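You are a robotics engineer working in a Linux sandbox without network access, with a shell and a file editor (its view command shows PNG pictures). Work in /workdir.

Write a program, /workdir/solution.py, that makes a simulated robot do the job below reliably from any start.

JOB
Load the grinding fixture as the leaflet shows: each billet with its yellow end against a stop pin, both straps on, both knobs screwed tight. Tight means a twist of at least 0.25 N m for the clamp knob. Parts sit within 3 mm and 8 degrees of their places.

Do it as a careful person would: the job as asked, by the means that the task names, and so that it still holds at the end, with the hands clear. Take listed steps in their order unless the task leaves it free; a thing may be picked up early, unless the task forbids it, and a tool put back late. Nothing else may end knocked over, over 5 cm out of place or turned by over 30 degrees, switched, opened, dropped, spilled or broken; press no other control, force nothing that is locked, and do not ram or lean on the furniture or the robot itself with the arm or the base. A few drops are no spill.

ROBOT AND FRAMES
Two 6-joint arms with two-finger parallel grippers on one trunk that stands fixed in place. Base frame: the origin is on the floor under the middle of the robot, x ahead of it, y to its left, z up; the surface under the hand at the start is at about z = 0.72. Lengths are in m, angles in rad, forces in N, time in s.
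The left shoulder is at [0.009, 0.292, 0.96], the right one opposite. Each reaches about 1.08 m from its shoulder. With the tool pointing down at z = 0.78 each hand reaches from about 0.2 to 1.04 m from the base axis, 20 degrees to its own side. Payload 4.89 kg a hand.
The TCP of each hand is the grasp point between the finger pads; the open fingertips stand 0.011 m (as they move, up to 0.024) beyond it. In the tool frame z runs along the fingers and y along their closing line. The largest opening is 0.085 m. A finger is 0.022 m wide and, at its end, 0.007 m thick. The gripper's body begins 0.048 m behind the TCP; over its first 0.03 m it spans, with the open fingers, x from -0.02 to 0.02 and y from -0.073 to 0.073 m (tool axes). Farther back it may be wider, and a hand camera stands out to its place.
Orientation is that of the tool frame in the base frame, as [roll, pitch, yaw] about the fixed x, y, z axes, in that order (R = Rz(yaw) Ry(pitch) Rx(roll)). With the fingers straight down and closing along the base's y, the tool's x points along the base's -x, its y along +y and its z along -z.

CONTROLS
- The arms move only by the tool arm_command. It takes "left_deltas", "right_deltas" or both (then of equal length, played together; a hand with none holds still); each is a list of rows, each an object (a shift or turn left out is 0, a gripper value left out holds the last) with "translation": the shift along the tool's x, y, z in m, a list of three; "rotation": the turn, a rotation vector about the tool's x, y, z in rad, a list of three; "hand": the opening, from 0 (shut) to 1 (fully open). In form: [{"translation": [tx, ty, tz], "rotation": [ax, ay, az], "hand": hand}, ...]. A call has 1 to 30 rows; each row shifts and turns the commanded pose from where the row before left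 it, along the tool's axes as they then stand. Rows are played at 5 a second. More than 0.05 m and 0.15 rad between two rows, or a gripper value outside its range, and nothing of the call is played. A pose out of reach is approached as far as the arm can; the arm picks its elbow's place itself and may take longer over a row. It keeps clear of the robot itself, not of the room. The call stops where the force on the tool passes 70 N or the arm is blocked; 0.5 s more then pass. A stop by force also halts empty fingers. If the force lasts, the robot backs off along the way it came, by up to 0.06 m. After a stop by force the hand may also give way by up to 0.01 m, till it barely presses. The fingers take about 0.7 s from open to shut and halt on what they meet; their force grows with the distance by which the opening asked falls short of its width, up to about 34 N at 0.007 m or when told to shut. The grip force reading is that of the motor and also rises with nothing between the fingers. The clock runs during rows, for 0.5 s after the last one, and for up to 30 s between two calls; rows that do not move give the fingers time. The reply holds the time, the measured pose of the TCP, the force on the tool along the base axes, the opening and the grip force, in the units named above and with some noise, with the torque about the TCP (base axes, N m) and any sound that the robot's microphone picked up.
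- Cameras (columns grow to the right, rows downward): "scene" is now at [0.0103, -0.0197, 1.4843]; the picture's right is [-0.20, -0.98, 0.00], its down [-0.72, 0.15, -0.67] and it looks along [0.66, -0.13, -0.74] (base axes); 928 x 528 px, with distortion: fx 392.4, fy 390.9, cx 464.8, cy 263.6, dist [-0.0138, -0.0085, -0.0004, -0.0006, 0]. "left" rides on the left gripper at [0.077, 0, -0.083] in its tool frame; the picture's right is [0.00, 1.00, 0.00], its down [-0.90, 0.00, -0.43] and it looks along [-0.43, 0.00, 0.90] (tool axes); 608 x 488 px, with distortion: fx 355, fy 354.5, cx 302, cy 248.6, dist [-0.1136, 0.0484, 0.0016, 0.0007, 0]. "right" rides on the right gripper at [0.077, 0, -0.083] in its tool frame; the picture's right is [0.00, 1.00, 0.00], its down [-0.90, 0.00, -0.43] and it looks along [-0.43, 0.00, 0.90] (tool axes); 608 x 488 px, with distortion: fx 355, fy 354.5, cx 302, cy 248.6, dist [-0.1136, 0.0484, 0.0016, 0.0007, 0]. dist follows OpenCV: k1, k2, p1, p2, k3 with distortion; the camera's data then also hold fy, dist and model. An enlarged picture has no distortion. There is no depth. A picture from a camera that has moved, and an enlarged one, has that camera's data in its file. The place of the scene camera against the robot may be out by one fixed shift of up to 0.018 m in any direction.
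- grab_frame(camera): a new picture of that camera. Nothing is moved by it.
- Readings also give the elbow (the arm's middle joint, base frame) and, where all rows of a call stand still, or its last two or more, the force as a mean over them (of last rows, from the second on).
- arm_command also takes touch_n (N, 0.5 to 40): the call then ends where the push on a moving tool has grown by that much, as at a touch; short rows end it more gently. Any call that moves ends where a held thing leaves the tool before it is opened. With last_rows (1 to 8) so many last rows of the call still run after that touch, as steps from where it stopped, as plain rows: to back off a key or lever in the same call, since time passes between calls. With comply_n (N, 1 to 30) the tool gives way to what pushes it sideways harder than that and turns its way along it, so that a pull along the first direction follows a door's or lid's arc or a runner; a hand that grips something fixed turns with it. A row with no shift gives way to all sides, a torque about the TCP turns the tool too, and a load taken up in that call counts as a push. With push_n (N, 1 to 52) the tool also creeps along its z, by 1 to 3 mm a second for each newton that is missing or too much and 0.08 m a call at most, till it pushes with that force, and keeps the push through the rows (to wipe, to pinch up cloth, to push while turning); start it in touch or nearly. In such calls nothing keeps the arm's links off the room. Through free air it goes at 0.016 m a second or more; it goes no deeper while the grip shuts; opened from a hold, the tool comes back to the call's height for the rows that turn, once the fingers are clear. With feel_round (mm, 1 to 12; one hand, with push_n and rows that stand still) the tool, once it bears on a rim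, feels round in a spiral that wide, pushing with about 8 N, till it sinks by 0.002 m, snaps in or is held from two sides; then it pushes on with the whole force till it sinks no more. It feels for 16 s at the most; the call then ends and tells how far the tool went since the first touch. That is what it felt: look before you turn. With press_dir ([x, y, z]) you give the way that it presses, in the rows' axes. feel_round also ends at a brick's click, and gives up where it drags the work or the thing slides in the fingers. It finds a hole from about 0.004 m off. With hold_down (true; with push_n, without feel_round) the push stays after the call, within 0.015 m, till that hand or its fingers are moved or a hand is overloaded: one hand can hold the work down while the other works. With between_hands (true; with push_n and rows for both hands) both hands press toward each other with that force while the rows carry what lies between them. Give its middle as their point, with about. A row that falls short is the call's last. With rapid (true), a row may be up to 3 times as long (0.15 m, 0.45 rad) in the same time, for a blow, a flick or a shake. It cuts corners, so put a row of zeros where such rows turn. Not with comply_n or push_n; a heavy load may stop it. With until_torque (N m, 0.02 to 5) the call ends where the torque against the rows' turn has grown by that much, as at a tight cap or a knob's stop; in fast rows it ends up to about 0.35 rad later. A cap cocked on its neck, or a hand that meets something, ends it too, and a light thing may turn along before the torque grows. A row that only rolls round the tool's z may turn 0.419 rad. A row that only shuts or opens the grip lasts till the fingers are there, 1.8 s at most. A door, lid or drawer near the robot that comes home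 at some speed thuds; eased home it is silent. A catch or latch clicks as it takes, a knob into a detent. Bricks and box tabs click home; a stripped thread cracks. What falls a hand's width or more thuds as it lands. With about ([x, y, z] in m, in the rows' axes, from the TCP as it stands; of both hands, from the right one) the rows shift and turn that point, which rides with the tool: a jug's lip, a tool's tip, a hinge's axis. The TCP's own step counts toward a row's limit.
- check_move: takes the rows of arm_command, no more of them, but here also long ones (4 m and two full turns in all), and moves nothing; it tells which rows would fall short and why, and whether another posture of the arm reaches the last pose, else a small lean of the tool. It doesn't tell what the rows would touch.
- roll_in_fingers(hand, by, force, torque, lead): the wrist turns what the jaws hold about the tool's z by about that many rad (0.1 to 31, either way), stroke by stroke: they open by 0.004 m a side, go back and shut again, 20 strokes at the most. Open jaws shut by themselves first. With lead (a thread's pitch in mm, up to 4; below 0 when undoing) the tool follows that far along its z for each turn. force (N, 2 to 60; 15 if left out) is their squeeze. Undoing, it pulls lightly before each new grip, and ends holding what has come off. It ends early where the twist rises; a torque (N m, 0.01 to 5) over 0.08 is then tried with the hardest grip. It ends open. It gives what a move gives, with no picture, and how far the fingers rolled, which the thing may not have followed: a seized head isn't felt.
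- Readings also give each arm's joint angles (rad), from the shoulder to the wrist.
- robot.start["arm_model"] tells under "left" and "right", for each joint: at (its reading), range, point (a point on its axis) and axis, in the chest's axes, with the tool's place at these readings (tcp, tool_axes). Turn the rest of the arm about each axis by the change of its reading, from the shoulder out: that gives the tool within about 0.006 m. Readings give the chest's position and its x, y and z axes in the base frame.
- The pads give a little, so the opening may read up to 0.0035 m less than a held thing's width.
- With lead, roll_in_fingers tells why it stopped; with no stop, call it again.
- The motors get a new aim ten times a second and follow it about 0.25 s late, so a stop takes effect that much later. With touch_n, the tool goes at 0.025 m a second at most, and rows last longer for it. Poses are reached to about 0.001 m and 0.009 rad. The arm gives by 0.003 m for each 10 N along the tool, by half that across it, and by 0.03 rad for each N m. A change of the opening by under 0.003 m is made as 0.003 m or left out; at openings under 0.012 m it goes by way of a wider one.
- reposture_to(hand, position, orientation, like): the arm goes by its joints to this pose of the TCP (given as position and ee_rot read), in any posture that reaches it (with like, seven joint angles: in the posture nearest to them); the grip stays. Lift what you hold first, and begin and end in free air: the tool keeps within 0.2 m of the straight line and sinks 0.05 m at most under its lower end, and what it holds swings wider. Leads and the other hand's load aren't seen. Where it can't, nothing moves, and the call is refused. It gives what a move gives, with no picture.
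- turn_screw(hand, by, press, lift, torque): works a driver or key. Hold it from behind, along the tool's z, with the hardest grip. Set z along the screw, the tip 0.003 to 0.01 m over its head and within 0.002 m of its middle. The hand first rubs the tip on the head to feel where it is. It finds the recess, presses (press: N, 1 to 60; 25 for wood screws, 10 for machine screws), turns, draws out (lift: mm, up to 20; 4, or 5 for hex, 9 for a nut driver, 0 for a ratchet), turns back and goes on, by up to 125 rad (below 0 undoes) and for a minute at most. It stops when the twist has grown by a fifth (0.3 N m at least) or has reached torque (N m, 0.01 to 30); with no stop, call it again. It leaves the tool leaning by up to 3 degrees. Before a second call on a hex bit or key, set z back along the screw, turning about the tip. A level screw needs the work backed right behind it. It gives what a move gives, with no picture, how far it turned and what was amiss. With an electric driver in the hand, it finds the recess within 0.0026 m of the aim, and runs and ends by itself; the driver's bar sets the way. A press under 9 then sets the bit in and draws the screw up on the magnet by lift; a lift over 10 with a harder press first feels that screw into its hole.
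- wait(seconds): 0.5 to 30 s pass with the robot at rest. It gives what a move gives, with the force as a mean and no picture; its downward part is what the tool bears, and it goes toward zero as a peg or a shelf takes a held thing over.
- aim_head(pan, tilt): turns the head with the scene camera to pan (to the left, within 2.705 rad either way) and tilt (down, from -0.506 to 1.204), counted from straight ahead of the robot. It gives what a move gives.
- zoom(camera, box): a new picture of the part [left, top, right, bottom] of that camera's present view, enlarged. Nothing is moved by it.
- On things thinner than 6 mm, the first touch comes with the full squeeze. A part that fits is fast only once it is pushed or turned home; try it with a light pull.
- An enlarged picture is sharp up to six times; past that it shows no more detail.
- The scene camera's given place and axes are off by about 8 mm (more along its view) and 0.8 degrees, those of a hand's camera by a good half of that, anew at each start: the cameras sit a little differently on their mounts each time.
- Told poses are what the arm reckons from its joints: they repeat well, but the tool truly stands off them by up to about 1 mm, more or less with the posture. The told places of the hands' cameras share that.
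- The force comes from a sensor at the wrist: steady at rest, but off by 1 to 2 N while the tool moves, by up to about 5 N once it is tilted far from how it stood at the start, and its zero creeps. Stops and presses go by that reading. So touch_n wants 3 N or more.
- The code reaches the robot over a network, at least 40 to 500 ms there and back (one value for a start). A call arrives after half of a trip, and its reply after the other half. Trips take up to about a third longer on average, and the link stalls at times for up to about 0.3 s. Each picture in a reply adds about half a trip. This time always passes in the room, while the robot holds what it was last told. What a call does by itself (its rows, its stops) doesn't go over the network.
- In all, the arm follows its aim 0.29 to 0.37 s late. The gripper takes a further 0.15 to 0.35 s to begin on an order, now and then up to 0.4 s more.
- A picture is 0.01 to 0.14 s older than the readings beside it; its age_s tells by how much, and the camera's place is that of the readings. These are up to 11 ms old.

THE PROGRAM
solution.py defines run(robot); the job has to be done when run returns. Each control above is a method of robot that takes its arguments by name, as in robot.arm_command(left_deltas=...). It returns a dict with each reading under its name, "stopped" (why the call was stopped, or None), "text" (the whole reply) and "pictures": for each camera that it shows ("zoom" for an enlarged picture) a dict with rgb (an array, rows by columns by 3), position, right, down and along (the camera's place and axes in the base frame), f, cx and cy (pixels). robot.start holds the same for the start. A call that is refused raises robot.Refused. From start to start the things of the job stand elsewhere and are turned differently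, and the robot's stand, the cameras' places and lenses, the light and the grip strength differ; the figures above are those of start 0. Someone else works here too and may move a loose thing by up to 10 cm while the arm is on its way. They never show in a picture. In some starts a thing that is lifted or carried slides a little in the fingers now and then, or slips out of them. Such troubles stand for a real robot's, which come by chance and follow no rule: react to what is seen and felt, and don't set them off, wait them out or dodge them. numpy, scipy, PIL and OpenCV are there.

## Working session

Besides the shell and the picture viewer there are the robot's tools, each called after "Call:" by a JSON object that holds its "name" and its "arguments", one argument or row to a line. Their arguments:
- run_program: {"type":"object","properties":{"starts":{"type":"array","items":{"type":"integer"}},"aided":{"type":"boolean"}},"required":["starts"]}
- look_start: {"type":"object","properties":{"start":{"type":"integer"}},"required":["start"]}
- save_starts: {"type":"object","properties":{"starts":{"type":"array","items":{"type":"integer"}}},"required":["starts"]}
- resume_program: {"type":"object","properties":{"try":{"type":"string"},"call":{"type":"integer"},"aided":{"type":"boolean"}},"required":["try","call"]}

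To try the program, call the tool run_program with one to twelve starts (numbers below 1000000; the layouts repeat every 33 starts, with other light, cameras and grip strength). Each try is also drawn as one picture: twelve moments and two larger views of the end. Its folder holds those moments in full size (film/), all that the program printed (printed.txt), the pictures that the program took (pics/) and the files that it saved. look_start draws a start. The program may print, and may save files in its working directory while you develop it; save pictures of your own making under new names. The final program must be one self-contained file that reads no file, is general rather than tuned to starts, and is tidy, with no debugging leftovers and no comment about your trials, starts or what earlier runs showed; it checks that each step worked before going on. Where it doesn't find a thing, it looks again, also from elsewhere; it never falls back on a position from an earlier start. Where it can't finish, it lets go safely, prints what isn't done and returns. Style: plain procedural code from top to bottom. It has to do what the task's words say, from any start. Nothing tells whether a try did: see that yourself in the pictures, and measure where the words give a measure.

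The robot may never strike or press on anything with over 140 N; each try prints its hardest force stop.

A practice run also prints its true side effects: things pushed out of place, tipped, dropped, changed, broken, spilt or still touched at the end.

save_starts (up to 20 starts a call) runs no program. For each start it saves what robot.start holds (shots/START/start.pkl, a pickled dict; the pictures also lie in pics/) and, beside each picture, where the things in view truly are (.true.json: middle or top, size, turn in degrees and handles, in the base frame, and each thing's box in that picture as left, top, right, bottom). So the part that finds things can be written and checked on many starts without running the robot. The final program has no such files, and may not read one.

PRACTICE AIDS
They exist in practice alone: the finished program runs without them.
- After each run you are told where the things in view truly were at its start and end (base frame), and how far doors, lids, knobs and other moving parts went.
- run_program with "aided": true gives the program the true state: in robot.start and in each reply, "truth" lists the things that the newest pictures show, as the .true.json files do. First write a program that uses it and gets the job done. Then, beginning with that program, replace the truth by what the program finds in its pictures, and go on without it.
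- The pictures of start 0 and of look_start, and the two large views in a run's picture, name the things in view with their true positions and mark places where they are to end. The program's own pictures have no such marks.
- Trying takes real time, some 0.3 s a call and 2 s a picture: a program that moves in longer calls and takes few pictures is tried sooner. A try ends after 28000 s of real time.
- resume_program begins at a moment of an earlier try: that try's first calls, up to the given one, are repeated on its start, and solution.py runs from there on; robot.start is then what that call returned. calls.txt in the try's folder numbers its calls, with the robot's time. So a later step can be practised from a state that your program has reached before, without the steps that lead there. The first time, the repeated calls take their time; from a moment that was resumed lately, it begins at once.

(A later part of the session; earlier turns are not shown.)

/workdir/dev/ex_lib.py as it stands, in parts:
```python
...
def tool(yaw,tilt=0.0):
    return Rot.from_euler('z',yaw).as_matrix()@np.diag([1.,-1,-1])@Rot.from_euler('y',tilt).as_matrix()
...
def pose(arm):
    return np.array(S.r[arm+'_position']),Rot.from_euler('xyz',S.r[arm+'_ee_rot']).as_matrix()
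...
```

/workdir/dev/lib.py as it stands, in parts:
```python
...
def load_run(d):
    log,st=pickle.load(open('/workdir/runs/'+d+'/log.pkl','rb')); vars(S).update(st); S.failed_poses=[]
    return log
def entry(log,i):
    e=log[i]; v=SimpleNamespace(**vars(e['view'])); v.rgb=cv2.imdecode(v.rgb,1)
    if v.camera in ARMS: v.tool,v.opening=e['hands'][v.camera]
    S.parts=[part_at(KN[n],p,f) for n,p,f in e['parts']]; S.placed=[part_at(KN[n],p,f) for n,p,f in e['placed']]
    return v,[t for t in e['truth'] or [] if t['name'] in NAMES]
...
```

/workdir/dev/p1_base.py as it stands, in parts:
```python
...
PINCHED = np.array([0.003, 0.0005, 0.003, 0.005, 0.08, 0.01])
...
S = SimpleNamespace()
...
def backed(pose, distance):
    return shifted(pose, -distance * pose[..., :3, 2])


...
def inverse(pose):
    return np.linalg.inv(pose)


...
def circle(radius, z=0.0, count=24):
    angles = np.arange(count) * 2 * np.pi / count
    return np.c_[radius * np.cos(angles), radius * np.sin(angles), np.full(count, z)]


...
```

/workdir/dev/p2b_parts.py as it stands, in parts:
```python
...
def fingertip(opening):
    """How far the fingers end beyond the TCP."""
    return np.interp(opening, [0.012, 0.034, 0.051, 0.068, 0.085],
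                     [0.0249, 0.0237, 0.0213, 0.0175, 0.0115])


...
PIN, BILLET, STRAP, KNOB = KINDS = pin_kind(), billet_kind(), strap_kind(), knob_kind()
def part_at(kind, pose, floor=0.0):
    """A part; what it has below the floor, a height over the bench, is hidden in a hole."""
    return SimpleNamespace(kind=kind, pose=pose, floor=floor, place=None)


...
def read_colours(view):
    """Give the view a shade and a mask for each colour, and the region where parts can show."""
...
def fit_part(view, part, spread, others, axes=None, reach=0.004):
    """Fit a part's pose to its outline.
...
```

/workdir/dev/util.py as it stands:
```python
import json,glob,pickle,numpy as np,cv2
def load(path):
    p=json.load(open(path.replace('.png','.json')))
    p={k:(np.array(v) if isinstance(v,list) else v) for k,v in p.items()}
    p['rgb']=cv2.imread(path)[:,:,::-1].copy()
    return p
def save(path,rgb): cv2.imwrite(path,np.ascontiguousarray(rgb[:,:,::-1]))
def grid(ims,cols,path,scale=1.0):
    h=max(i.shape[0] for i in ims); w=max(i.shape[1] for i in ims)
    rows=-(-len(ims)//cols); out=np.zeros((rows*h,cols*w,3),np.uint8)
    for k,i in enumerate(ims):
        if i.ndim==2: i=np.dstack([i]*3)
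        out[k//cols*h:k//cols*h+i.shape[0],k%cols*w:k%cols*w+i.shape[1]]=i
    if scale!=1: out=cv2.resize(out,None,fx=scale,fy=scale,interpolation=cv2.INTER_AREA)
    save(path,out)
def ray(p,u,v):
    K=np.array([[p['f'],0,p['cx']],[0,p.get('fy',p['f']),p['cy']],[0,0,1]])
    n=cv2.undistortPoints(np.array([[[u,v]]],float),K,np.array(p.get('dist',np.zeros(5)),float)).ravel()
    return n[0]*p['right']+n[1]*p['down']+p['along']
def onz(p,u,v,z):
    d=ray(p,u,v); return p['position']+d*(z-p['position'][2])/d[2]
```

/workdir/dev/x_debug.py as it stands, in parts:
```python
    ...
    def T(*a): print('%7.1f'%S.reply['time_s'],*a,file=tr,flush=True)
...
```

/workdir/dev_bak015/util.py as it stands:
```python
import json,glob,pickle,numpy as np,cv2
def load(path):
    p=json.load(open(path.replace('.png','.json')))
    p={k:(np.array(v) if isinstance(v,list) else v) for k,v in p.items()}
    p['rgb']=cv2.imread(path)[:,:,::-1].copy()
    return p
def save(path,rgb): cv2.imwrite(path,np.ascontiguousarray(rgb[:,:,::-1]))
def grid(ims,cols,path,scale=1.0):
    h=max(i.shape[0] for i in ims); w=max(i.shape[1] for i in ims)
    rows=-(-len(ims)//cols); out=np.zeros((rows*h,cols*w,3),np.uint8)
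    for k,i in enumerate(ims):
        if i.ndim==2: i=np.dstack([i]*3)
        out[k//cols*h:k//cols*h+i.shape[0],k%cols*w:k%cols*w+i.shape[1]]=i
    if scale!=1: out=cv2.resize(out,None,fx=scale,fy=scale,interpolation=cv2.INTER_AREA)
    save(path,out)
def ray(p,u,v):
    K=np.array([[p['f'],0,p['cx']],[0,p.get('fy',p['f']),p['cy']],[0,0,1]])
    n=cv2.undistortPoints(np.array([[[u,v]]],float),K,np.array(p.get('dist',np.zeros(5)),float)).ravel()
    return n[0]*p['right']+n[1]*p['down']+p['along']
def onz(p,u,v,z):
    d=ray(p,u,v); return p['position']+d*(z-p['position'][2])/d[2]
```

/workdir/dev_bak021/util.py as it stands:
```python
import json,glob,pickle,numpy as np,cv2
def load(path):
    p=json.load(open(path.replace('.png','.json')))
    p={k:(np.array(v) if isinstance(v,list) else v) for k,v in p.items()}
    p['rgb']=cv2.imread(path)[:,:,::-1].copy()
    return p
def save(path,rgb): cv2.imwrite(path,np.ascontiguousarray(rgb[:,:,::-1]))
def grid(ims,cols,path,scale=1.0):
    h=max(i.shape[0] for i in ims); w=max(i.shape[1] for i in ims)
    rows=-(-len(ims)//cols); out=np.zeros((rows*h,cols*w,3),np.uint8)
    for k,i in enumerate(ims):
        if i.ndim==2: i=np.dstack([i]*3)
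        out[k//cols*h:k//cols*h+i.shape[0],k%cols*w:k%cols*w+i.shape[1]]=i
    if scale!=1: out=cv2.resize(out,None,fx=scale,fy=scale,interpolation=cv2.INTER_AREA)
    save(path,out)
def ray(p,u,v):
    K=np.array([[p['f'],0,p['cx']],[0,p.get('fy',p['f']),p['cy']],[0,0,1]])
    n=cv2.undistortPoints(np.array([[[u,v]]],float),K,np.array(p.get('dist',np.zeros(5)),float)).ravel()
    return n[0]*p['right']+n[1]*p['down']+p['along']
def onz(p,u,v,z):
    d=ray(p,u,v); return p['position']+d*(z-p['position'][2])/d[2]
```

```bash
cd /workdir/dev; cat > t_knobhold.py <<'EOF'
from lib import *
data=[]
for d in sorted(glob.glob('/workdir/runs/023_*')+glob.glob('/workdir/runs/014_*')):
    log=load_run(d.split('/')[-1]); st=dict(vars(S)); prev=None
    for i,e in enumerate(log):
        if e['ctx']=='measure_hold' and e['extra'][0]=='knob' and log[i-1]['ctx']!='measure_hold':
            v,tr=entry(log,i); read_colours(v); data.append((d[-11:],i,st,v,e['extra'],list(S.parts),tr))
print(len(data))
star,hub,ins=[p for _,p in KNOB.pieces]
def trial(name,pieces,verbose=False):
    KNOB.pieces=pieces; out=[]
    for d,i,st,v,ex,parts,tr in data:
        vars(S).update(st); S.parts=parts
        pads=backed(v.tool,0.01-fingertip(0.041)); exp=v.tool@ex[1]
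        f=fit_part(v,part_at(KNOB,exp),PINCHED,[p for p in parts if not np.allclose(p.pose,ex[2])],pads)
        h=inverse(v.tool)@f.pose; t=min([t for t in tr if t['name']=='clamp knob'],key=lambda t:np.linalg.norm(t['centre']-exp[:3,3]))
        tz=(v.tool[:3,:3].T@f.pose[:3,2]); 
        out.append([*(1000*(h-ex[1])[:3,3]),np.degrees(tz[0]),f.share,1000*(f.pose[2,3]-t['centre'][2]),1000*(exp[2,3]-t['centre'][2]),t['tilt']])
        if verbose: print(d,i,np.round(out[-1],2))
    a=np.array(out); print(name,'\n  med',np.median(a,0).round(2),'\n  p10',np.percentile(a,10,0).round(2),'\n  p90',np.percentile(a,90,0).round(2))
trial('now',[('red',star),('steel',hub),('steel',ins)])
trial('red only',[('red',star)])
for r,z in ((0.012,0.013),(0.0123,0.013),(0.0123,0.0136),(0.0120,0.0125)):
    trial('r%.4f z%.4f'%(r,z),[('red',star),('steel',hub),('steel',circle(r,z))])
EOF
python t_knobhold.py
```

```text
49
now 
  med [ 1.2   0.09 -1.4  -1.03  0.96  1.18 -0.01  0.  ] 
  p10 [ 0.69 -0.66 -2.22 -1.61  0.93  0.61 -0.63  0.  ] 
  p90 [ 1.87  0.77 -0.51 -0.4   0.98  2.    0.61  1.  ]
red only 
  med [ 0.87  0.2  -0.54  0.96  0.99  0.43 -0.01  0.  ] 
  p10 [ 0.19 -0.46 -1.47 -0.07  0.93 -0.25 -0.63  0.  ] 
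  p90 [1.44 0.58 0.3  2.19 1.   1.45 0.61 1.  ]
r0.0120 z0.0130 
  med [ 1.3   0.11 -1.54 -2.23  0.89  1.36 -0.01  0.  ] 
  p10 [ 0.85 -0.61 -2.36 -2.97  0.84  0.56 -0.63  0.  ] 
  p90 [ 2.1   0.75 -0.61 -1.43  0.95  2.35  0.61  1.  ]
r0.0123 z0.0130 
  med [ 0.9   0.11 -1.06 -2.35  0.91  0.88 -0.01  0.  ] 
  p10 [ 0.07 -0.61 -2.08 -3.32  0.83  0.23 -0.63  0.  ] 
  p90 [ 1.51  0.71 -0.06 -1.74  0.97  1.83  0.61  1.  ]
r0.0123 z0.0136 
  med [ 0.88  0.08 -0.72 -1.45  0.94  0.72 -0.01  0.  ] 
  p10 [ 0.01 -0.63 -1.83 -2.32  0.87 -0.14 -0.63  0.  ] 
  p90 [ 1.39  0.76  0.07 -0.9   0.98  1.57  0.61  1.  ]
r0.0120 z0.0125 
  med [ 1.28  0.09 -1.59 -3.07  0.81  1.39 -0.01  0.  ] 
  p10 [ 0.81 -0.55 -2.31 -3.98  0.75  0.61 -0.63  0.  ] 
  p90 [ 2.24  0.69 -0.61 -2.25  0.86  2.26  0.61  1.  ]
```

```bash
cd /workdir/dev; python - <<'EOF'
s=open('t_knobhold.py').read(); s=s[:s.index("trial('now'")]+'''
for sc,r,z in ((1.0,0.0123,0.0142),(1.008,0.0121,0.0142),(1.008,0.0123,0.0142),(1.012,0.0122,0.014),(1.008,0.0122,0.0146)):
    trial('s%.3f r%.4f z%.4f'%(sc,r,z),[('red',star*[sc,sc,1]),('steel',hub),('steel',circle(r,z))])
'''
open('t_knobhold.py','w').write(s)
EOF
python t_knobhold.py
```

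```text
49
s1.000 r0.0123 z0.0142 
  med [ 0.55  0.14 -0.27 -0.68  0.95  0.11 -0.01  0.  ] 
  p10 [-0.08 -0.59 -1.3  -1.27  0.85 -0.72 -0.63  0.  ] 
  p90 [1.14 0.74 0.84 0.02 0.99 0.93 0.61 1.  ]
s1.008 r0.0121 z0.0142 
  med [ 0.67  0.1  -0.42 -0.26  0.97  0.34 -0.01  0.  ] 
  p10 [ 0.01 -0.7  -1.41 -0.84  0.95 -0.25 -0.63  0.  ] 
  p90 [1.23 0.79 0.43 0.48 0.99 1.22 0.61 1.  ]
s1.008 r0.0123 z0.0142 
  med [ 0.36  0.11  0.06 -0.62  0.96 -0.14 -0.01  0.  ] 
  p10 [-0.25 -0.65 -1.15 -1.31  0.92 -0.84 -0.63  0.  ] 
  p90 [ 0.94  0.74  0.96 -0.05  0.99  0.73  0.61  1.  ]
s1.012 r0.0122 z0.0140 
  med [ 0.56  0.1  -0.29 -0.74  0.97  0.14 -0.01  0.  ] 
  p10 [-0.11 -0.69 -1.36 -1.42  0.95 -0.46 -0.63  0.  ] 
  p90 [ 1.12  0.77  0.55 -0.1   0.99  1.02  0.61  1.  ]
s1.008 r0.0122 z0.0146 
  med [ 0.37  0.1   0.27  0.07  0.97 -0.33 -0.01  0.  ] 
  p10 [-0.25 -0.65 -0.76 -0.45  0.93 -0.9  -0.63  0.  ] 
  p90 [0.83 0.77 0.98 0.78 1.   0.52 0.61 1.  ]
```

```bash
cd /workdir/dev && ls && cat build.sh && wc -l p*.py && cat p1_base.py p2a_solids.py
```

```text
a.png
b.png
build.sh
ed.py
ex1.py
ex2.py
ex3.py
ex4.py
ex5.py
ex6.py
ex7.py
ex8.py
ex_lib.py
fix.pkl
geo.py
lib.py
o1.txt
o2.txt
o_plan.txt
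p1_base.py
p2a_solids.py
p2b_parts.py
p3_arms.py
p4_plan.py
p5_job.py
routes.png
t_a.py
t_b.py
t_close.py
t_drop.py
t_end.py
t_find.py
t_fix.py
t_fx.py
t_hand.py
t_hold.py
t_knob.py
t_knobhold.py
t_moves.py
t_over.py
t_parts.py
t_place.py
t_place_pics.py
t_plan.py
t_rack.py
t_rest.py
t_route.py
util.py
x_collect.py
x_debug.py
x_over.py
#!/bin/sh
cd /workdir/dev; cat p[0-9]*.py $1 > /workdir/solution.py; python -m pyflakes /workdir/solution.py 2>/dev/null; python -c "import ast;ast.parse(open('/workdir/solution.py').read())"; wc -l /workdir/solution.py
  286 p1_base.py
   51 p2a_solids.py
  391 p2b_parts.py
  274 p3_arms.py
  122 p4_plan.py
  326 p5_job.py
 1450 total
"""Load the grinding fixture in the leaflet's order: stop pins, billets, straps, knobs.

The head camera finds the fixture and the loose parts. Both hand cameras are calibrated on the
fixture; they measure each part before it is gripped, in the fingers, and in its place. A part
that no hand can take straight to its place is first set down, upright, in front of the fixture.
Poses are 4 x 4 matrices in the base frame; lengths are in m, angles in rad.
"""
from types import SimpleNamespace

import cv2
import numpy as np
from scipy.ndimage import map_coordinates, maximum_filter1d
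from scipy.optimize import least_squares
from scipy.signal import fftconvolve
from scipy.spatial.transform import Rotation

ARMS = ("right", "left")
UP = np.array([0.0, 0.0, 1.0])
BENCH_Z, CEILING = 0.72, 1.1
FULL_OPENING, RELEASE, WRIST_RADIUS = 0.085, 0.012, 0.075
SHOULDERS = {"right": np.array([0.06, -0.42, 0.96]), "left": np.array([0.06, 0.42, 0.96])}
PARKING = {"right": (0.35, -0.45, 1.05), "left": (0.40, 0.50, 1.05)}
CAMERA_AT, CAMERA_ALONG = np.array([0.077, 0, -0.083]), np.array([-0.43, 0, 0.90])

# The fixture's frame: on the bench between the studs, x along the plate, y toward the stop pins.
PLATE_TOP, RIB_TOP, STUD_TOP = 0.020, 0.028, 0.0817
PLATE_HALF, PLATE_FRONT, PLATE_BACK = 0.135, -0.0288, 0.0662
LANES = (-0.098, -0.034, 0.034, 0.098)
STUDS = (-0.066, 0.066)
PITCH, TIGHT = 1.5, 0.45
HOLE_Y = 0.0356
WORK_AREA = ((-0.48, 0.46), (-0.245, 0.36))
FIXTURE_BOUNDS = np.array([(x, y, z) for x in (-0.16, 0.16) for y in (-0.05, 0.07) for z in (0, 0.1)])
LEAFLET_FACE = np.array([(-0.21, 0, 0), (0.21, 0, 0), (0.21, 0.138, 0.265), (-0.21, 0.138, 0.265)])
RACK_TOP = 0.016
RACK_FACE = np.array([(-0.088, -0.016, RACK_TOP), (0.088, -0.016, RACK_TOP),
                      (0.088, 0.016, RACK_TOP), (-0.088, 0.016, RACK_TOP)])

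# How far a part may shift and turn in a fit: on the level, leaning on something, in the fingers.
RESTING = np.array([0.01, 0.01, 0, 0, 0, 0.3])
ON_AXIS = np.array([0.0005, 0.0005, 0.01, 0, 0, 0.3])
LEANING = np.array([0.01, 0.01, 0.005, 0.2, 0.2, 0.3])
PINCHED = np.array([0.003, 0.0005, 0.003, 0.005, 0.08, 0.01])
SLIDES = [(drop, swing) for swing in (0, -0.25, 0.25, -0.5, 0.5, -0.75, 0.75) for drop in (0, 0.007)]

# What is known while the program runs.
S = SimpleNamespace()


class Trouble(Exception):
    """A step didn't work; the text says which."""


# ---------------------------------------------------------------- geometry

def frame(position=(0, 0, 0), yaw=0.0, pitch=0.0, roll=0.0):
    pose = np.eye(4)
    pose[:3, :3] = Rotation.from_euler("xyz", [roll, pitch, yaw]).as_matrix()
    pose[:3, 3] = position
    return pose


def nudge(shift_and_turn):
    pose = np.eye(4)
    pose[:3, :3] = Rotation.from_rotvec(shift_and_turn[3:]).as_matrix()
    pose[:3, 3] = shift_and_turn[:3]
    return pose


def tool_frame(position, yaw, tilt=0.0):
    """Fingers down, the camera's side toward yaw; a tilt points the fingers toward that side."""
    return frame(position, yaw, -tilt, np.pi)


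def shifted(pose, shift):
    pose = pose.copy()
    pose[..., :3, 3] += shift
    return pose


def backed(pose, distance):
    return shifted(pose, -distance * pose[..., :3, 2])


def apply(pose, points):
    return np.asarray(points) @ pose[:3, :3].T + pose[:3, 3]


def inverse(pose):
    return np.linalg.inv(pose)


def yaw_of(pose):
    return np.arctan2(pose[1, 0], pose[0, 0])


def angle_between(a, b):
    return np.arccos(np.clip((np.trace(a[:3, :3].T @ b[:3, :3]) - 1) / 2, -1, 1))


def distance_between(a, b):
    return np.linalg.norm(a[:3, 3] - b[:3, 3])


def wrapped(angle):
    return (angle + np.pi) % (2 * np.pi) - np.pi


def circle(radius, z=0.0, count=24):
    angles = np.arange(count) * 2 * np.pi / count
    return np.c_[radius * np.cos(angles), radius * np.sin(angles), np.full(count, z)]


def corners(xs, ys, zs):
    return np.array([(x, y, z) for x in xs for y in ys for z in zs], float)


# ---------------------------------------------------------------- pictures

def told_pose(picture):
    pose = np.eye(4)
    pose[:3] = np.array([picture[key] for key in ("right", "down", "along", "position")]).T
    return pose


def view_of(camera, picture):
    return SimpleNamespace(camera=camera, told=told_pose(picture), rgb=np.asarray(picture["rgb"]),
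                           f=picture["f"], centre=np.array([picture["cx"], picture["cy"]]))


def camera_pose(view, mount=None):
    return view.told @ nudge(S.mount[view.camera] if mount is None else mount)


def project(view, points, mount=None):
    seen = apply(inverse(camera_pose(view, mount)), points)
    return view.centre + view.f * seen[..., :2] / np.maximum(seen[..., 2:], 0.01)


def at_height(view, pixel, z):
    pose = camera_pose(view)
    ray = pose[:3, :3] @ np.append((pixel - view.centre) / view.f, 1.0)
    return pose[:3, 3] + ray * (z - pose[2, 3]) / min(ray[2], -0.01)


def pixels_per_metre(view, point):
    return view.f / max(apply(inverse(camera_pose(view)), point)[2], 0.02)


def sample(image, pixels):
    return map_coordinates(image, [pixels[..., 1], pixels[..., 0]], order=1, mode="nearest")


def in_picture(view, pixels, margin=3):
    height, width = view.rgb.shape[:2]
    return ((pixels >= margin) & (pixels < [width - margin, height - margin])).all(axis=-1)


def grey_of(view):
    """The logarithm of the brightness, so that contrasts don't depend on the light."""
    return np.log(cv2.GaussianBlur(view.rgb.astype(np.float32).mean(axis=2), (0, 0), 0.7) + 25)


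def find_edges(image, pixels, normals, signs, reach, least):
    """Along each normal, the best step that rises (sign 1), falls (-1) or does either (0)."""
    offsets = np.arange(-reach, reach + 0.1, 0.2)
    line = pixels[:, None] + offsets[:, None] * normals[:, None]
    step = sample(image, line + normals[:, None]) - sample(image, line - normals[:, None])
    step = np.where(signs[:, None] == 0, np.abs(step), step * signs[:, None])
    best = (step * (1 - 0.3 * (offsets / reach) ** 2)).argmax(axis=1)
    rows = np.arange(len(pixels))
    found = (step[rows, best] > least) & (best > 0) & (best < len(offsets) - 1)
    return found, line[rows, best]


# ---------------------------------------------------------------- the fixture and its neighbours

def fixture_edges(ribs=False):
    """Points on the fixture's edges, their outward normals, and how the brightness changes."""
    ring, along = circle(1.0), np.linspace(-0.95, 0.95, 24)
    middle, half = (PLATE_BACK + PLATE_FRONT) / 2, (PLATE_BACK - PLATE_FRONT) / 2
    edges = [(0.0061 * ring + (x, HOLE_Y, PLATE_TOP), ring, 1) for x in LANES]
    for side in (-1, 1):
        edges.append((corners(along * PLATE_HALF, [middle + side * half], [PLATE_TOP]),
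                      (0, side, 0), min(side, 0)))
        edges.append((corners([side * PLATE_HALF], middle + along * half, [PLATE_TOP]),
                      (side, 0, 0), 0))
        if ribs:
            edges += [(corners([x + side * 0.019], along * 0.025, [PLATE_TOP]), (1, 0, 0), 0)
                      for x in LANES]
    if not ribs:
        edges += [(0.004 * ring + (x, 0, STUD_TOP), ring, -1) for x in STUDS]
    return (np.vstack([points for points, _, _ in edges]),
            np.vstack([np.broadcast_to(normal, (24, 3)) for _, normal, _ in edges]),
            np.repeat([sign for _, _, sign in edges], 24))


def seek_fixture(view, centre, span, yaws):
    """Match the directions of the fixture's edges in a top view; gives the likeliest pose."""
    cell = 0.002
    axis = np.arange(-span, span, cell)
    x, y = np.meshgrid(centre[0] + axis, centre[1] + axis)
    pixels = project(view, np.dstack([x, y, np.full_like(x, BENCH_Z + PLATE_TOP + 0.002)]))
    blur = max(0.4 * cell * pixels_per_metre(view, [*centre[:2], BENCH_Z]), 0.3)
    top = sample(cv2.GaussianBlur(grey_of(view), (0, 0), blur), pixels)
    slope = np.gradient(top, axis=1) + 1j * np.gradient(top, axis=0)
    field = slope ** 2 / (np.abs(slope) ** 2 + 0.03 ** 2) * in_picture(view, pixels)
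    points, normals, _ = fixture_edges(ribs=True)
    best, best_score = None, -np.inf
    for yaw in yaws:
        turn = frame(yaw=yaw)
        cells = np.round(apply(turn, points)[:, :2] / cell).astype(int)
        pattern = np.zeros((161, 161), complex)
        np.add.at(pattern, (80 - cells[:, 1], 80 - cells[:, 0]),
                  (apply(turn, normals) @ [1, -1j, 0]) ** 2)
        score = fftconvolve(field, pattern, "same").real.astype(np.float32) / len(points)
        score = cv2.GaussianBlur(score, (0, 0), 0.7)
        peak = np.unravel_index(score.argmax(), score.shape)
        if score[peak] > best_score:
            best, best_score = frame([x[peak], y[peak], BENCH_Z], yaw), score[peak]
    return best


def fit_fixture(views, guesses, firmness, expected=None):
    """Fit the fixture's pose and the camera's place on its mount to the edges in the views.

    Each view's guess is where the fixture seems to be in it. firmness says, for x, y, z and yaw,
    how far it may be from the expected pose, or else from the first guess. Gives the pose, the
    mount, and the share of the edges that fit.
    """
    points, normals, signs = fixture_edges()
    tangents = np.cross(UP, normals)
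    greys = [grey_of(view) for view in views]
    expected = guesses[0] if expected is None else expected
    start = np.append(expected[:3, 3], yaw_of(expected))
    spread = np.r_[0.008, 0.008, 0.012, 0.012, 0.012, 0.012, firmness]
    values = np.zeros(10)

    def pose_of(v):
        return frame(start[:3] + v[6:9], start[3] + v[9])

    def misses(v):
        placed = apply(pose_of(v), points)
        return np.concatenate([((project(view, placed[found], v[:6]) - marks) * across).sum(axis=1)
                               for view, (found, marks, across) in zip(views, seen)])

    for turn, reach in enumerate((0.004, 0.003, 0.002, 0.0012, 0.0012)):
        seen = []
        for view, grey, guess in zip(views, greys, guesses):
            pose, mount = (guess, None) if turn == 0 else (pose_of(values), values[:6])
            pixels = project(view, apply(pose, points), mount)
            along = project(view, apply(pose, points + 1e-4 * tangents), mount) - pixels
            across = along[:, ::-1] * [-1, 1] / np.linalg.norm(along, axis=1, keepdims=True)
            found, marks = find_edges(grey, pixels, across, signs,
                                      max(2.0, reach * pixels_per_metre(view, pose[:3, 3])), 0.06)
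            found &= in_picture(view, pixels)
            seen.append((found, marks[found], across[found]))
        for scale in (30.0, 3.0, 1.0) if turn == 0 else (0.6,):
            values = spread * least_squares(
                lambda v: np.append(misses(v * spread), 2 * v), values / spread,
                loss="cauchy", f_scale=scale).x
    share = (np.abs(misses(values)) < 1.0).sum() / (len(points) * len(views))
    return pose_of(values), values[:6], share


def seek_bright_face(view, face, usual, spans):
    """Find a white four-cornered face near its usual pose by the contrast along its border."""
    steps = np.linspace(0.05, 0.95, 16)[:, None]
    inner, outer = [], []
    for a, b, c in zip(face, np.roll(face, -1, axis=0), np.roll(face, -2, axis=0)):
        inward = 0.003 * (c - b) / np.linalg.norm(c - b)
        inner.append(a + steps * (b - a) + inward)
        outer.append(a + steps * (b - a) - inward)
    border, grey = np.array([np.vstack(inner), np.vstack(outer)]), grey_of(view)
    best = usual
    for span_x, span_y, span_yaw, cell in (spans + (0.004,), (0.004, 0.004, 0.03, 0.001)):
        shifts = corners(np.arange(-span_x, span_x + 1e-6, cell),
                         np.arange(-span_y, span_y + 1e-6, cell), [0]) @ best[:3, :3].T
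        found = []
        for yaw in np.linspace(-span_yaw, span_yaw, 2 * int(span_yaw / (5 * cell)) + 1):
            pose = best @ frame(yaw=yaw)
            seen = sample(grey, project(view, apply(pose, border) + shifts[:, None, None]))
            score = np.clip(seen[:, 0] - seen[:, 1], -0.25, 0.25).mean(axis=1)
            found.append((score.max(), shifted(pose, shifts[score.argmax()])))
        best = max(found, key=lambda item: item[0])[1]
    return best


# ---------------------------------------------------------------- solid things

def box(pose, xs, ys, zs):
    """A box as the transform into its own frame and its half sizes."""
    limits = np.array([xs, ys, zs], float)
    return inverse(pose @ frame(limits.mean(axis=1))), np.abs(limits[:, 1] - limits[:, 0]) / 2


def distance_to(points, boxes):
    """The distance from each point to the nearest box; negative inside one."""
    into, half = (np.array(column) for column in zip(*boxes))
    x, y, z = (np.abs(points @ into[:, axis, :3].T + into[:, axis, 3]) - half[:, axis]
               for axis in range(3))
    outside = np.sqrt(np.maximum(x, 0) ** 2 + np.maximum(y, 0) ** 2 + np.maximum(z, 0) ** 2)
    return (outside + np.minimum(np.maximum(np.maximum(x, y), z), 0)).min(axis=-1)


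def lift_over(points, boxes, room):
    """How far each point has to rise, or may sink, to be just that much room above the boxes."""
    into, half = (np.array(column) for column in zip(*boxes))
    enters, leaves = -np.inf, np.inf
    for axis in range(3):
        rate = into[:, axis, 2] + 1e-9
        middle = -(points @ into[:, axis, :3].T + into[:, axis, 3]) / rate
        reach = (half[:, axis] + room) / np.abs(rate)
        enters, leaves = np.maximum(enters, middle - reach), np.minimum(leaves, middle + reach)
    return np.where(enters < leaves, leaves, -np.inf).max(axis=-1)


def boxes_of(part):
    return [box(part.pose @ frame(yaw=yaw), *limits) for yaw, *limits in part.kind.boxes]


def solids(parts, bench=True, studs=True):
    """Boxes for the bench, the wall, what stands fixed on the bench, and the given parts."""
    slope = np.arctan2(LEAFLET_FACE[2, 2], LEAFLET_FACE[2, 1])
    boxes = [box(S.fixture, (-2, 2), (0.45, 0.6), (0, 2)),
             box(S.fixture, (-PLATE_HALF, PLATE_HALF), (PLATE_FRONT, PLATE_BACK), (0, PLATE_TOP)),
             box(S.fixture, (-0.155, 0.155), (0.004, 0.034), (0, 0.01)),
             box(S.rack, (-0.088, 0.088), (-0.016, 0.016), (0, RACK_TOP)),
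             box(S.leaflet @ frame(roll=slope), (-0.21, 0.21), (0, 0.3), (-0.08, 0))]
    boxes += [box(S.fixture, (x + side * 0.0175, x + side * 0.0205), (-0.027, 0.0235), (0, RIB_TOP))
              for x in LANES for side in (-1, 1)]
    if bench:
        boxes.append(box(S.fixture, (-2, 2), (-2, 2), (-0.1, 0)))
    if studs:
        boxes += [box(S.fixture, (x - 0.005, x + 0.005), (-0.005, 0.005), (0, STUD_TOP))
                  for x in STUDS]
    return boxes + [one for part in parts for one in boxes_of(part)]
```

```bash
cd /workdir/dev && cat p2b_parts.py
```

```text
# ---------------------------------------------------------------- the four kinds of parts

def fingertip(opening):
    """How far the fingers end beyond the TCP."""
    return np.interp(opening, [0.012, 0.034, 0.051, 0.068, 0.085],
                     [0.0249, 0.0237, 0.0213, 0.0175, 0.0115])


def grips_at(point, depth, width, heading, tilts, cost=0.0, seats=0.35, skew=0.0, roll=0.0):
    """Grips, in the part's frame, whose fingers reach the depth beyond the point.

    A skew grip comes in askew and turns the part as it shuts; a rolled one comes from the part's
    side. Grips that are tilted no more than seats may put the part in its place; the others only
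    fetch it or turn it over.
    """
    grips, base = [], frame(point, roll=roll)
    for tilt in tilts:
        settled, askew = (backed(base @ tool_frame((0, 0, 0), heading + turn, tilt),
                                 fingertip(width) - depth) for turn in (0, skew))
        span = width / np.cos(skew) + 0.03 * np.tan(abs(skew))
        for spare, extra in ((0.018, 0.0), (0.009, 0.5)):
            grips.append(SimpleNamespace(
                pose=askew, settled=settled, width=width, seats=abs(tilt) + abs(roll) <= seats,
                opening=min(span + spare, FULL_OPENING),
                cost=cost + extra + 2 * abs(tilt) + 6 * abs(skew)))
    return grips


def body_of(boxes):
    """Points all over a part's boxes, each of which is given by its yaw and its limits."""
    return np.vstack([apply(frame(yaw=yaw), corners(*[
        np.linspace(low, high, 2 + int((high - low) / 0.013)) for low, high in limits]))
        for yaw, *limits in boxes])


def turns_about_z(count):
    return [frame(yaw=2 * np.pi * step / count) for step in range(count)]


def pin_kind():
    rod = np.vstack([circle(radius, z) for radius, z in
                     ((0.005, -0.021), (0.006, -0.02), (0.006, 0.02), (0.005, 0.021))])
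    boxes = [(0, (-0.006, 0.006), (-0.006, 0.006), (-0.021, 0.021))]
    grips = grips_at((0, 0, 0.0115), 0.0095, 0.012, 0, (0, -0.33, 0.33, 0.7))
    grips += grips_at((0, 0, -0.005), -0.0046, 0.012, 0, SLANTS, 2.0)
    for skew in (0, -0.35, 0.35):
        for z in (0, 0.011, 0.019):
            grips += grips_at((0, 0, z), 0.003, 0.012, SIDEWAYS, [0], 50 * z, -1, skew, SIDEWAYS)
        for x in (0, 0.008):
            grips += grips_at((x, 0, 0), 0.003, 0.042, 0, [0], 4.0, -1, skew, SIDEWAYS)
    return SimpleNamespace(
        name="stop pin", colour="yellow", step=0, pieces=[("yellow", rod)],
        boxes=boxes, body=body_of(boxes), rests=[(np.eye(4), 0), (ON_END, np.pi)],
        alike=np.array([flip @ turn for turn in turns_about_z(24)
                        for flip in (np.eye(4), UPSIDE_DOWN)]),
        grips=grips, places=[frame([x, HOLE_Y, 0.027]) for x in LANES],
        play=0.003, entry=0.014, seated=0.003, floor=PLATE_TOP)


def billet_kind():
    rounding = circle(0.004)[:, [0, 2, 1]]
    shank, end = [(corners([-0.0125, 0.0125], ys, [-0.0125, 0.0125])[:, None] + rounding)
                  .reshape(-1, 3) for ys in ((-0.035, 0.021), (0.021, 0.035))]
    boxes = [(0, (-0.0165, 0.0165), (-0.035, 0.035), (-0.0165, 0.0165))]
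    tilts, grips = (0, -0.33, 0.33, -0.55, 0.55, -0.78, 0.78, 0.95), []
    for heading in (-np.pi / 2, np.pi / 2):
        for skew in (0, -0.2, 0.2):
            grips += grips_at((0, 0, 0.006), 0.0105, 0.07, heading + np.pi / 2, tilts,
                              1 + 15 * abs(skew), -1, skew)
        grips += grips_at((0, 0, 0.006), 0.0105, 0.033, heading, tilts, 0.0, -1)
        for y in (-0.0165, 0.0165):
            grips += grips_at((0, y, 0.006), 0.0105, 0.033, heading, tilts, 0.25,
                              0.35 if y < 0 else -1)
            for skew in np.outer([0.2, 0.4, 0.6, 0.8], [-1, 1]).ravel():
                grips += grips_at((0, y, 0.006), 0.0105, 0.033, heading, tilts[3:], 0.25, -1, skew)
    return SimpleNamespace(
        name="billet", colour="yellow", step=1, pieces=[("yellow", end), ("dark", shank)],
        boxes=boxes, body=body_of(boxes), rests=[(np.eye(4), 2 * np.pi)],
        alike=np.array([frame(pitch=step * np.pi / 2) for step in range(4)]), grips=grips,
        places=[frame([x, HOLE_Y - 0.041, 0.0365]) for x in LANES],
        play=0.0028, entry=0.008, seated=0.002, floor=0.0)


def strap_kind():
    bar = (-0.047, 0.047), (-0.013, 0.013), (-0.004, 0.01)
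    lug = (-0.014, 0.014), (-0.013, 0.013), (-0.01, -0.004)
    boxes = [(0, *bar), (0, *lug)]
    grips = [grip for x in (0, -0.015, 0.015) for grip in
             grips_at((x, 0, 0.0045), 0.0055, 0.026, 0, (0, -0.33, 0.33, 0.6), 50 * abs(x))]
    grips += grips_at((0, 0, 0.0055), 0.005, 0.026, 0, SLANTS)
    for tilts, cost in ((SLANTS, 0.3), ([0], 4.0)):
        grips += grips_at((0, 0, -0.005), 0.005, 0.026, 0, tilts, cost, roll=np.pi)
        for roll in (-SIDEWAYS, SIDEWAYS):
            grips += grips_at((0, 0, 0), 0.002, 0.02, 0, tilts, cost, roll=roll)
    return SimpleNamespace(
        name="strap", colour="blue", step=2,
        pieces=[("blue", corners(*bar)), ("blue", corners(*lug))], boxes=boxes, body=body_of(boxes),
        rests=[(np.eye(4), np.pi), (UPSIDE_DOWN, np.pi), (ON_SIDE, 2 * np.pi), (ON_END, 2 * np.pi)],
        alike=np.array(turns_about_z(2)), grips=grips,
        places=[frame([x, 0, 0.057]) for x in STUDS],
        play=0.0035, entry=0.0347, seated=0.0045, floor=0.0)


def knob_kind():
    lobe = np.vstack([circle(radius, z) for radius, z in
                      ((0.0024, 0.0), (0.0036, 0.003), (0.0036, 0.0102), (0.0022, 0.013))])
    hub = np.vstack([circle(0.0118, z) for z in (-0.013, -0.0035)])
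    star = np.vstack([(circle(0.017, 0, 6)[:, None] + lobe).reshape(-1, 3), hub[24:]])
    boxes = [(step * np.pi / 3, (-0.02, 0.02), (-0.007, 0.007), (0, 0.013)) for step in range(3)]
    boxes.append((0, (-0.0115, 0.0115), (-0.0115, 0.0115), (-0.013, 0)))
    grips = grips_at((0, 0, 0.007), 0.006, 0.041, 0, (0, -0.33, 0.33, 0.6, *SLANTS), seats=0.0)
    grips += grips_at((0, 0, -0.005), 0.011, 0.041, 0, SLANTS, roll=np.pi)
    grips += grips_at((0, 0, 0), 0.01, 0.041, 0, [0], 4.0, roll=np.pi)
    grips += grips_at((0, 0, 0.007), 0.006, 0.041, SIDEWAYS, [0], 4.0, roll=SIDEWAYS)
    grips += grips_at((0, 0, 0), 0.0, 0.026, 0, [0], 4.0, roll=SIDEWAYS)
    return SimpleNamespace(
        name="knob", colour="red", step=3, boxes=boxes, body=body_of(boxes),
        pieces=[("red", star), ("steel", hub), ("steel", circle(0.012, 0.0136))],
        rests=[(np.eye(4), np.pi / 3), (UPSIDE_DOWN, np.pi / 3), (ON_END, 2 * np.pi),
               (ON_END @ frame(yaw=np.pi / 6), 2 * np.pi)],
        alike=np.array(turns_about_z(24)), grips=grips,
        places=[frame([x, 0, 0.089]) for x in STUDS],
        play=0.004, entry=0.0057, seated=0.002, floor=0.0)


SLANTS, SIDEWAYS = (-np.pi / 4, np.pi / 4), np.pi / 2
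UPSIDE_DOWN, ON_SIDE, ON_END = frame(roll=np.pi), frame(roll=np.pi / 2), frame(pitch=np.pi / 2)
PIN, BILLET, STRAP, KNOB = KINDS = pin_kind(), billet_kind(), strap_kind(), knob_kind()


def part_at(kind, pose, floor=0.0):
    """A part; what it has below the floor, a height over the bench, is hidden in a hole."""
    return SimpleNamespace(kind=kind, pose=pose, floor=floor, place=None)


def is_upright(pose):
    return pose[..., 2, 2] > 0.9


def shown_points(part, points):
    points = apply(part.pose, points)
    return np.c_[points[:, :2], np.maximum(points[:, 2], BENCH_Z + part.floor - 0.001)]


# ---------------------------------------------------------------- seeing the parts

def hull_of(view, points):
    """Those of the points that make up their outline in the view, in order."""
    pixels = project(view, points).astype(np.float32)
    return points[cv2.convexHull(pixels, returnPoints=False).ravel()]


def paint(image, view, points, value, origin=(0, 0)):
    points = points[apply(inverse(camera_pose(view)), points)[:, 2] > 0.02]
    if len(points):
        pixels = project(view, hull_of(view, points)) - origin
        cv2.fillConvexPoly(image, np.round(16 * pixels).astype(np.int32), value, shift=4)


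def filled_in(points):
    """Four corners, given in order, as a grid of points between them."""
    a, b = np.meshgrid(*[np.linspace(0, 1, 30)] * 2)
    return (points[0] + a.reshape(-1, 1) * (points[1] - points[0])
            + b.reshape(-1, 1) * (points[3] - points[0]))


def read_colours(view):
    """Give the view a shade and a mask for each colour, and the region where parts can show."""
    view.usable = np.zeros(view.rgb.shape[:2], np.uint8)
    area = corners(*[np.linspace(*span, 30) for span in WORK_AREA], [0, 0.04])
    paint(view.usable, view, apply(S.fixture, area), 1)
    bench = view.rgb[view.usable > 0]
    bench = np.median(bench[bench.sum(axis=1) >= np.percentile(bench.sum(axis=1), 35)], axis=0)
    rgb = cv2.GaussianBlur((view.rgb / bench).astype(np.float32), (0, 0), 0.7)
    red, green, blue = rgb.transpose(2, 0, 1)
    wide = np.ones((int(0.07 * view.f / max(camera_pose(view)[2, 3] - BENCH_Z, 0.1)),) * 2)
    bright = np.minimum(rgb.mean(axis=2), 1.0)
    bright /= np.maximum(cv2.morphologyEx(bright, cv2.MORPH_CLOSE, wide), 0.45)
    yellow = cv2.morphologyEx(np.maximum(green - blue, 0) / (red + 0.15), cv2.MORPH_TOPHAT, wide)
    levels = {"yellow": yellow - 0.19, "blue": (blue - red) / (blue + 0.15) - 0.24,
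              "red": (red - green - np.abs(green - blue)) / (red + 0.15) - 0.22}
    view.shades = {colour: np.minimum(level, 0.22) for colour, level in levels.items()}
    view.shades.update(dark=-bright, steel=0.6 * np.log(green + 0.2))
    levels["dark"] = np.minimum(0.56 - bright, -np.max(list(levels.values()), axis=0))
    levels["steel"] = -levels["red"]
    view.masks = {colour: np.clip(0.5 + level / 0.16, 0, 1) for colour, level in levels.items()}
    paint(view.usable, view, apply(S.leaflet, filled_in(LEAFLET_FACE) + (0, 0.004, 0.008)), 0)
    if view.camera in ARMS:
        for piece in finger_pieces(view.opening):
            for side in (-1, 1):
                paint(view.usable, view, apply(view.tool, piece * [1, side, 1]), 0)
    return view


def far_to_near(view, part):
    """The part's pieces, as colours and points where they stand, from the farthest on."""
    eye = camera_pose(view)[:3, 3]
    return sorted(((colour, shown_points(part, points)) for colour, points in part.kind.pieces),
                  key=lambda piece: -np.linalg.norm(piece[1].mean(axis=0) - eye))


def outline(view, part):
    """Points along the part's outline, their outward normals in the picture, and their colours.

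    A knob's steel core counts also where it shows before the knob: it tells top from bottom.
    """
    pieces = [(colour, hull_of(view, points)) for colour, points in far_to_near(view, part)]
    hulls = [project(view, ring).astype(np.float32) for _, ring in pieces]
    spacing = cv2.arcLength(cv2.convexHull(np.vstack(hulls)), True) / 100
    found = []
    for index, ((colour, ring), hull) in enumerate(zip(pieces, hulls)):
        along = np.roll(hull, -1, axis=0) - hull
        run = np.r_[0, np.cumsum(np.linalg.norm(along, axis=1))]
        marks = np.arange(spacing / 2, run[-1], spacing)
        points = np.array([np.interp(marks, run, np.r_[values, values[0]]) for values in ring.T]).T
        along = along[np.searchsorted(run, marks, "right") - 1]
        normals = along[:, ::-1] * [1, -1] / np.linalg.norm(along, axis=1, keepdims=True)
        hiding = hulls[index:] if colour == "steel" else hulls
        bare = np.array([all(cv2.pointPolygonTest(other, pixel, False) < 0 for other in hiding)
                         for pixel in project(view, points) + normals])
        found.append((points[bare], normals[bare], np.full(bare.sum(), colour)))
    return [np.concatenate(column) for column in zip(*found)]


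def fit_part(view, part, spread, others, axes=None, reach=0.004):
    """Fit a part's pose to its outline.

    spread says how far it may shift along, and turn about, the axes (else upright ones through
    its middle). The other parts and what stands on the bench may hide some of it. The result's
    share says how much of the outline fits, its fill how much has the right colour inside.
    """
    axes = frame(part.pose[:3, 3]) if axes is None else axes
    held, values, hiding = inverse(axes) @ part.pose, np.zeros(8), solids(others)
    scale = pixels_per_metre(view, part.pose[:3, 3])
    spin = 0.3 if part.kind is KNOB else 0.0
    if part.kind is PIN and is_upright(part.pose):
        spread = spread * [1, 1, 1, 1, 1, 0]

    def pose_of(v):
        return axes @ nudge(v[:6] * spread) @ held @ frame(yaw=spin * v[7])

    def misses(v):
        placed = project(view, apply(pose_of(v) @ inverse(part.pose), points[found]))
        return ((placed - marks[found]) * normals[found]).sum(axis=1) + 0.3 * v[6]

    def costs(v):
        miss, usual = misses(v), max(0.7, width * scale / 4)
        return np.append(0.5 * miss / (1 + (miss / usual) ** 2) ** 0.4, v)

    for width in (reach, reach, reach / 2, 0.001, 0.001):
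        part = part_at(part.kind, pose_of(values), part.floor)
        points, normals, colours = outline(view, part)
        pixels = project(view, points)
        sight = camera_pose(view)[:3, 3] - points
        sight /= np.linalg.norm(sight, axis=1, keepdims=True)
        sight = points + np.arange(0.004, 0.09, 0.003)[:, None, None] * sight
        seen = (distance_to(sight, hiding).min(axis=0) > 0) & in_picture(view, pixels)
        seen &= sample(view.usable, pixels + 2 * normals) > 0
        found, marks = np.zeros(len(points), bool), pixels.copy()
        for colour in set(colours):
            mine = colours == colour
            signs = np.full(mine.sum(), 0 if colour == "steel" else -1)
            found[mine], marks[mine] = find_edges(view.shades[colour], pixels[mine], normals[mine],
                                                  signs, max(width * scale, 2), 0.04)
        found &= seen
        values = least_squares(costs, values).x
    result = part_at(part.kind, pose_of(values), part.floor)
    result.share = (np.abs(misses(values)) < max(1.2, 0.0007 * scale)).sum() / max(seen.sum(), 35)
    inside = (pixels - 0.0015 * scale * normals)[seen & (colours == part.kind.colour)]
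    result.fill = np.append(sample(view.masks[part.kind.colour], inside), [result.share] * 3).mean()
    return result


def evidence(part):
    """How much speaks for a fitted part, from 0 to 1."""
    return (part.share + part.fill) / 2


def match(view, masks, part, slack):
    """Slide the part's silhouette over the masks; gives the best score and the part moved there."""
    pieces = far_to_near(view, part)
    pixels = project(view, np.vstack([points for _, points in pieces]))
    rim = int(0.004 * pixels_per_metre(view, part.pose[:3, 3])) + 3
    origin = np.floor(pixels.min(axis=0)).astype(int) - rim
    size = np.ceil(pixels.max(axis=0)).astype(int) + rim - origin
    labels, colours = np.zeros(size[::-1], np.uint8), list(dict(pieces))
    for colour, points in pieces:
        paint(labels, view, points, 1 + colours.index(colour), origin)
    outside = cv2.distanceTransform((labels == 0).astype(np.uint8), cv2.DIST_L2, 3)

    def cover(colour, region):
        window = cv2.getRectSubPix(masks[colour], size + 2 * slack, origin + (size - 1) / 2)
        return cv2.matchTemplate(window, np.float32(region / (region.sum() + 1)), cv2.TM_CCORR)

    fills = np.array([cover(colour, labels == label) for label, colour in enumerate(colours, 1)])
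    score = (fills.min(axis=0) + fills.mean(axis=0)) / 2
    for colour in colours:
        score -= cover(colour, (outside > 0.4 * rim) & (outside < rim)) * (
            0.7 if colour == part.kind.colour else 0.2)
    row, column = np.unravel_index(score.argmax(), score.shape)
    centre = part.pose[:3, 3]
    moved = at_height(view, project(view, centre) + (column - slack, row - slack), centre[2])
    return score[row, column], part_at(part.kind, shifted(part.pose, moved - centre), part.floor)


def resting_parts(view, kind, pixel, supports):
    """The ways in which a part could rest with its first colour at that pixel."""
    found = []
    for level in (0.0, PLATE_TOP, RIB_TOP, 0.047, 0.053, 0.067):
        if distance_to(at_height(view, pixel, BENCH_Z + level), supports) > 0.03:
            continue
        for rest, period in kind.rests:
            height = BENCH_Z + level - apply(rest, kind.body)[:, 2].min()
            for yaw in np.arange(0, period + 1e-6, np.pi / 18):
                pose = frame((0, 0, height), yaw) @ rest
                middle = apply(pose, kind.pieces[0][1].mean(axis=0))
                pose = shifted(pose, at_height(view, pixel, middle[2]) - middle)
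                if distance_to(apply(pose, kind.body), supports).min() < 0.005:
                    found.append(part_at(kind, pose))
    if kind is PIN:
        pose = frame(at_height(view, pixel, BENCH_Z + 0.031) - 0.006 * UP)
        if (np.abs(apply(inverse(S.rack), pose[:3, 3])[:2]) < (0.085, 0.011)).all():
            found.append(part_at(PIN, pose, RACK_TOP))
    return found


def likelihood(score, part, supports):
    """A match's score, less where the part would hover or cut into things, more where upright."""
    gap = distance_to(shown_points(part, part.kind.body), supports).min()
    return score + 0.12 * is_upright(part.pose) - 0.5 * (part.pose[2, 3] - BENCH_Z) - 40 * abs(gap)


def are_alike(part, other):
    """Whether two parts of one kind rest in about the same way, at the same height."""
    turns = (part.pose @ part.kind.alike)[:, :3, :3] * other.pose[:3, :3]
    return turns.sum(axis=(1, 2)).max() > 2.8 and abs(part.pose[2, 3] - other.pose[2, 3]) < 0.003


def best_fit(view, matches, others, supports):
    """Fit the likeliest of the matches that differ from each other; gives a score and a part."""
    fits = []
    for score, part in sorted(matches, key=lambda item: -likelihood(*item, supports)):
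        if len(fits) < 6 and not any(are_alike(part, other) for _, other in fits):
            fits.append((score, part))
    fits = [(score, fit_part(view, part, RESTING, others)) for score, part in fits]
    score, part = max(fits, key=lambda fit: likelihood(*fit, supports) + 2 * fit[1].share)
    if score > 0.4 and part.share < 0.75:
        leaning = fit_part(view, part, LEANING, others)
        part = leaning if leaning.share > part.share + 0.15 else part
    return score, part


def explain(view, masks, part):
    """Make the masks undecided where the part is: it accounts for its colours and hides others."""
    region = np.zeros_like(view.usable)
    paint(region, view, shown_points(part, 1.15 * part.kind.body), 1)
    for colour, mask in masks.items():
        mask[(region > 0) & ((mask < 0.3) | (colour in dict(part.kind.pieces)))] = 0.3


def find_parts(view, others, kinds):
    """The loose parts of those kinds that the view shows beside the others."""
    masks = {colour: np.where(view.usable, mask, np.float32(0.3))
             for colour, mask in view.masks.items()}
    for part in others:
        explain(view, masks, part)
    found = []
    for kind in kinds[::-1]:
        untried = np.ones_like(view.usable)
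        for _ in range(12):
            blobs = (masks[kind.colour] > 0.5) * untried
            count, labels, stats, centres = cv2.connectedComponentsWithStats(blobs)
            if count < 2:
                break
            label = 1 + stats[1:, 4].argmax()
            scale = pixels_per_metre(view, at_height(view, centres[label], BENCH_Z))
            if stats[label, 4] < (0.009 * scale) ** 2:
                break
            supports = solids(others + found, studs=False)
            matches = [match(view, masks, part, int(stats[label, 2:4].max() / 3) + 3)
                       for part in resting_parts(view, kind, centres[label], supports)]
            score, part = best_fit(view, matches, others + found, supports)
            part.score = score
            if score > 0.4 and evidence(part) > 0.6:
                found.append(part)
                explain(view, masks, part)
            else:
                untried[labels == label] = 0
    return found
```

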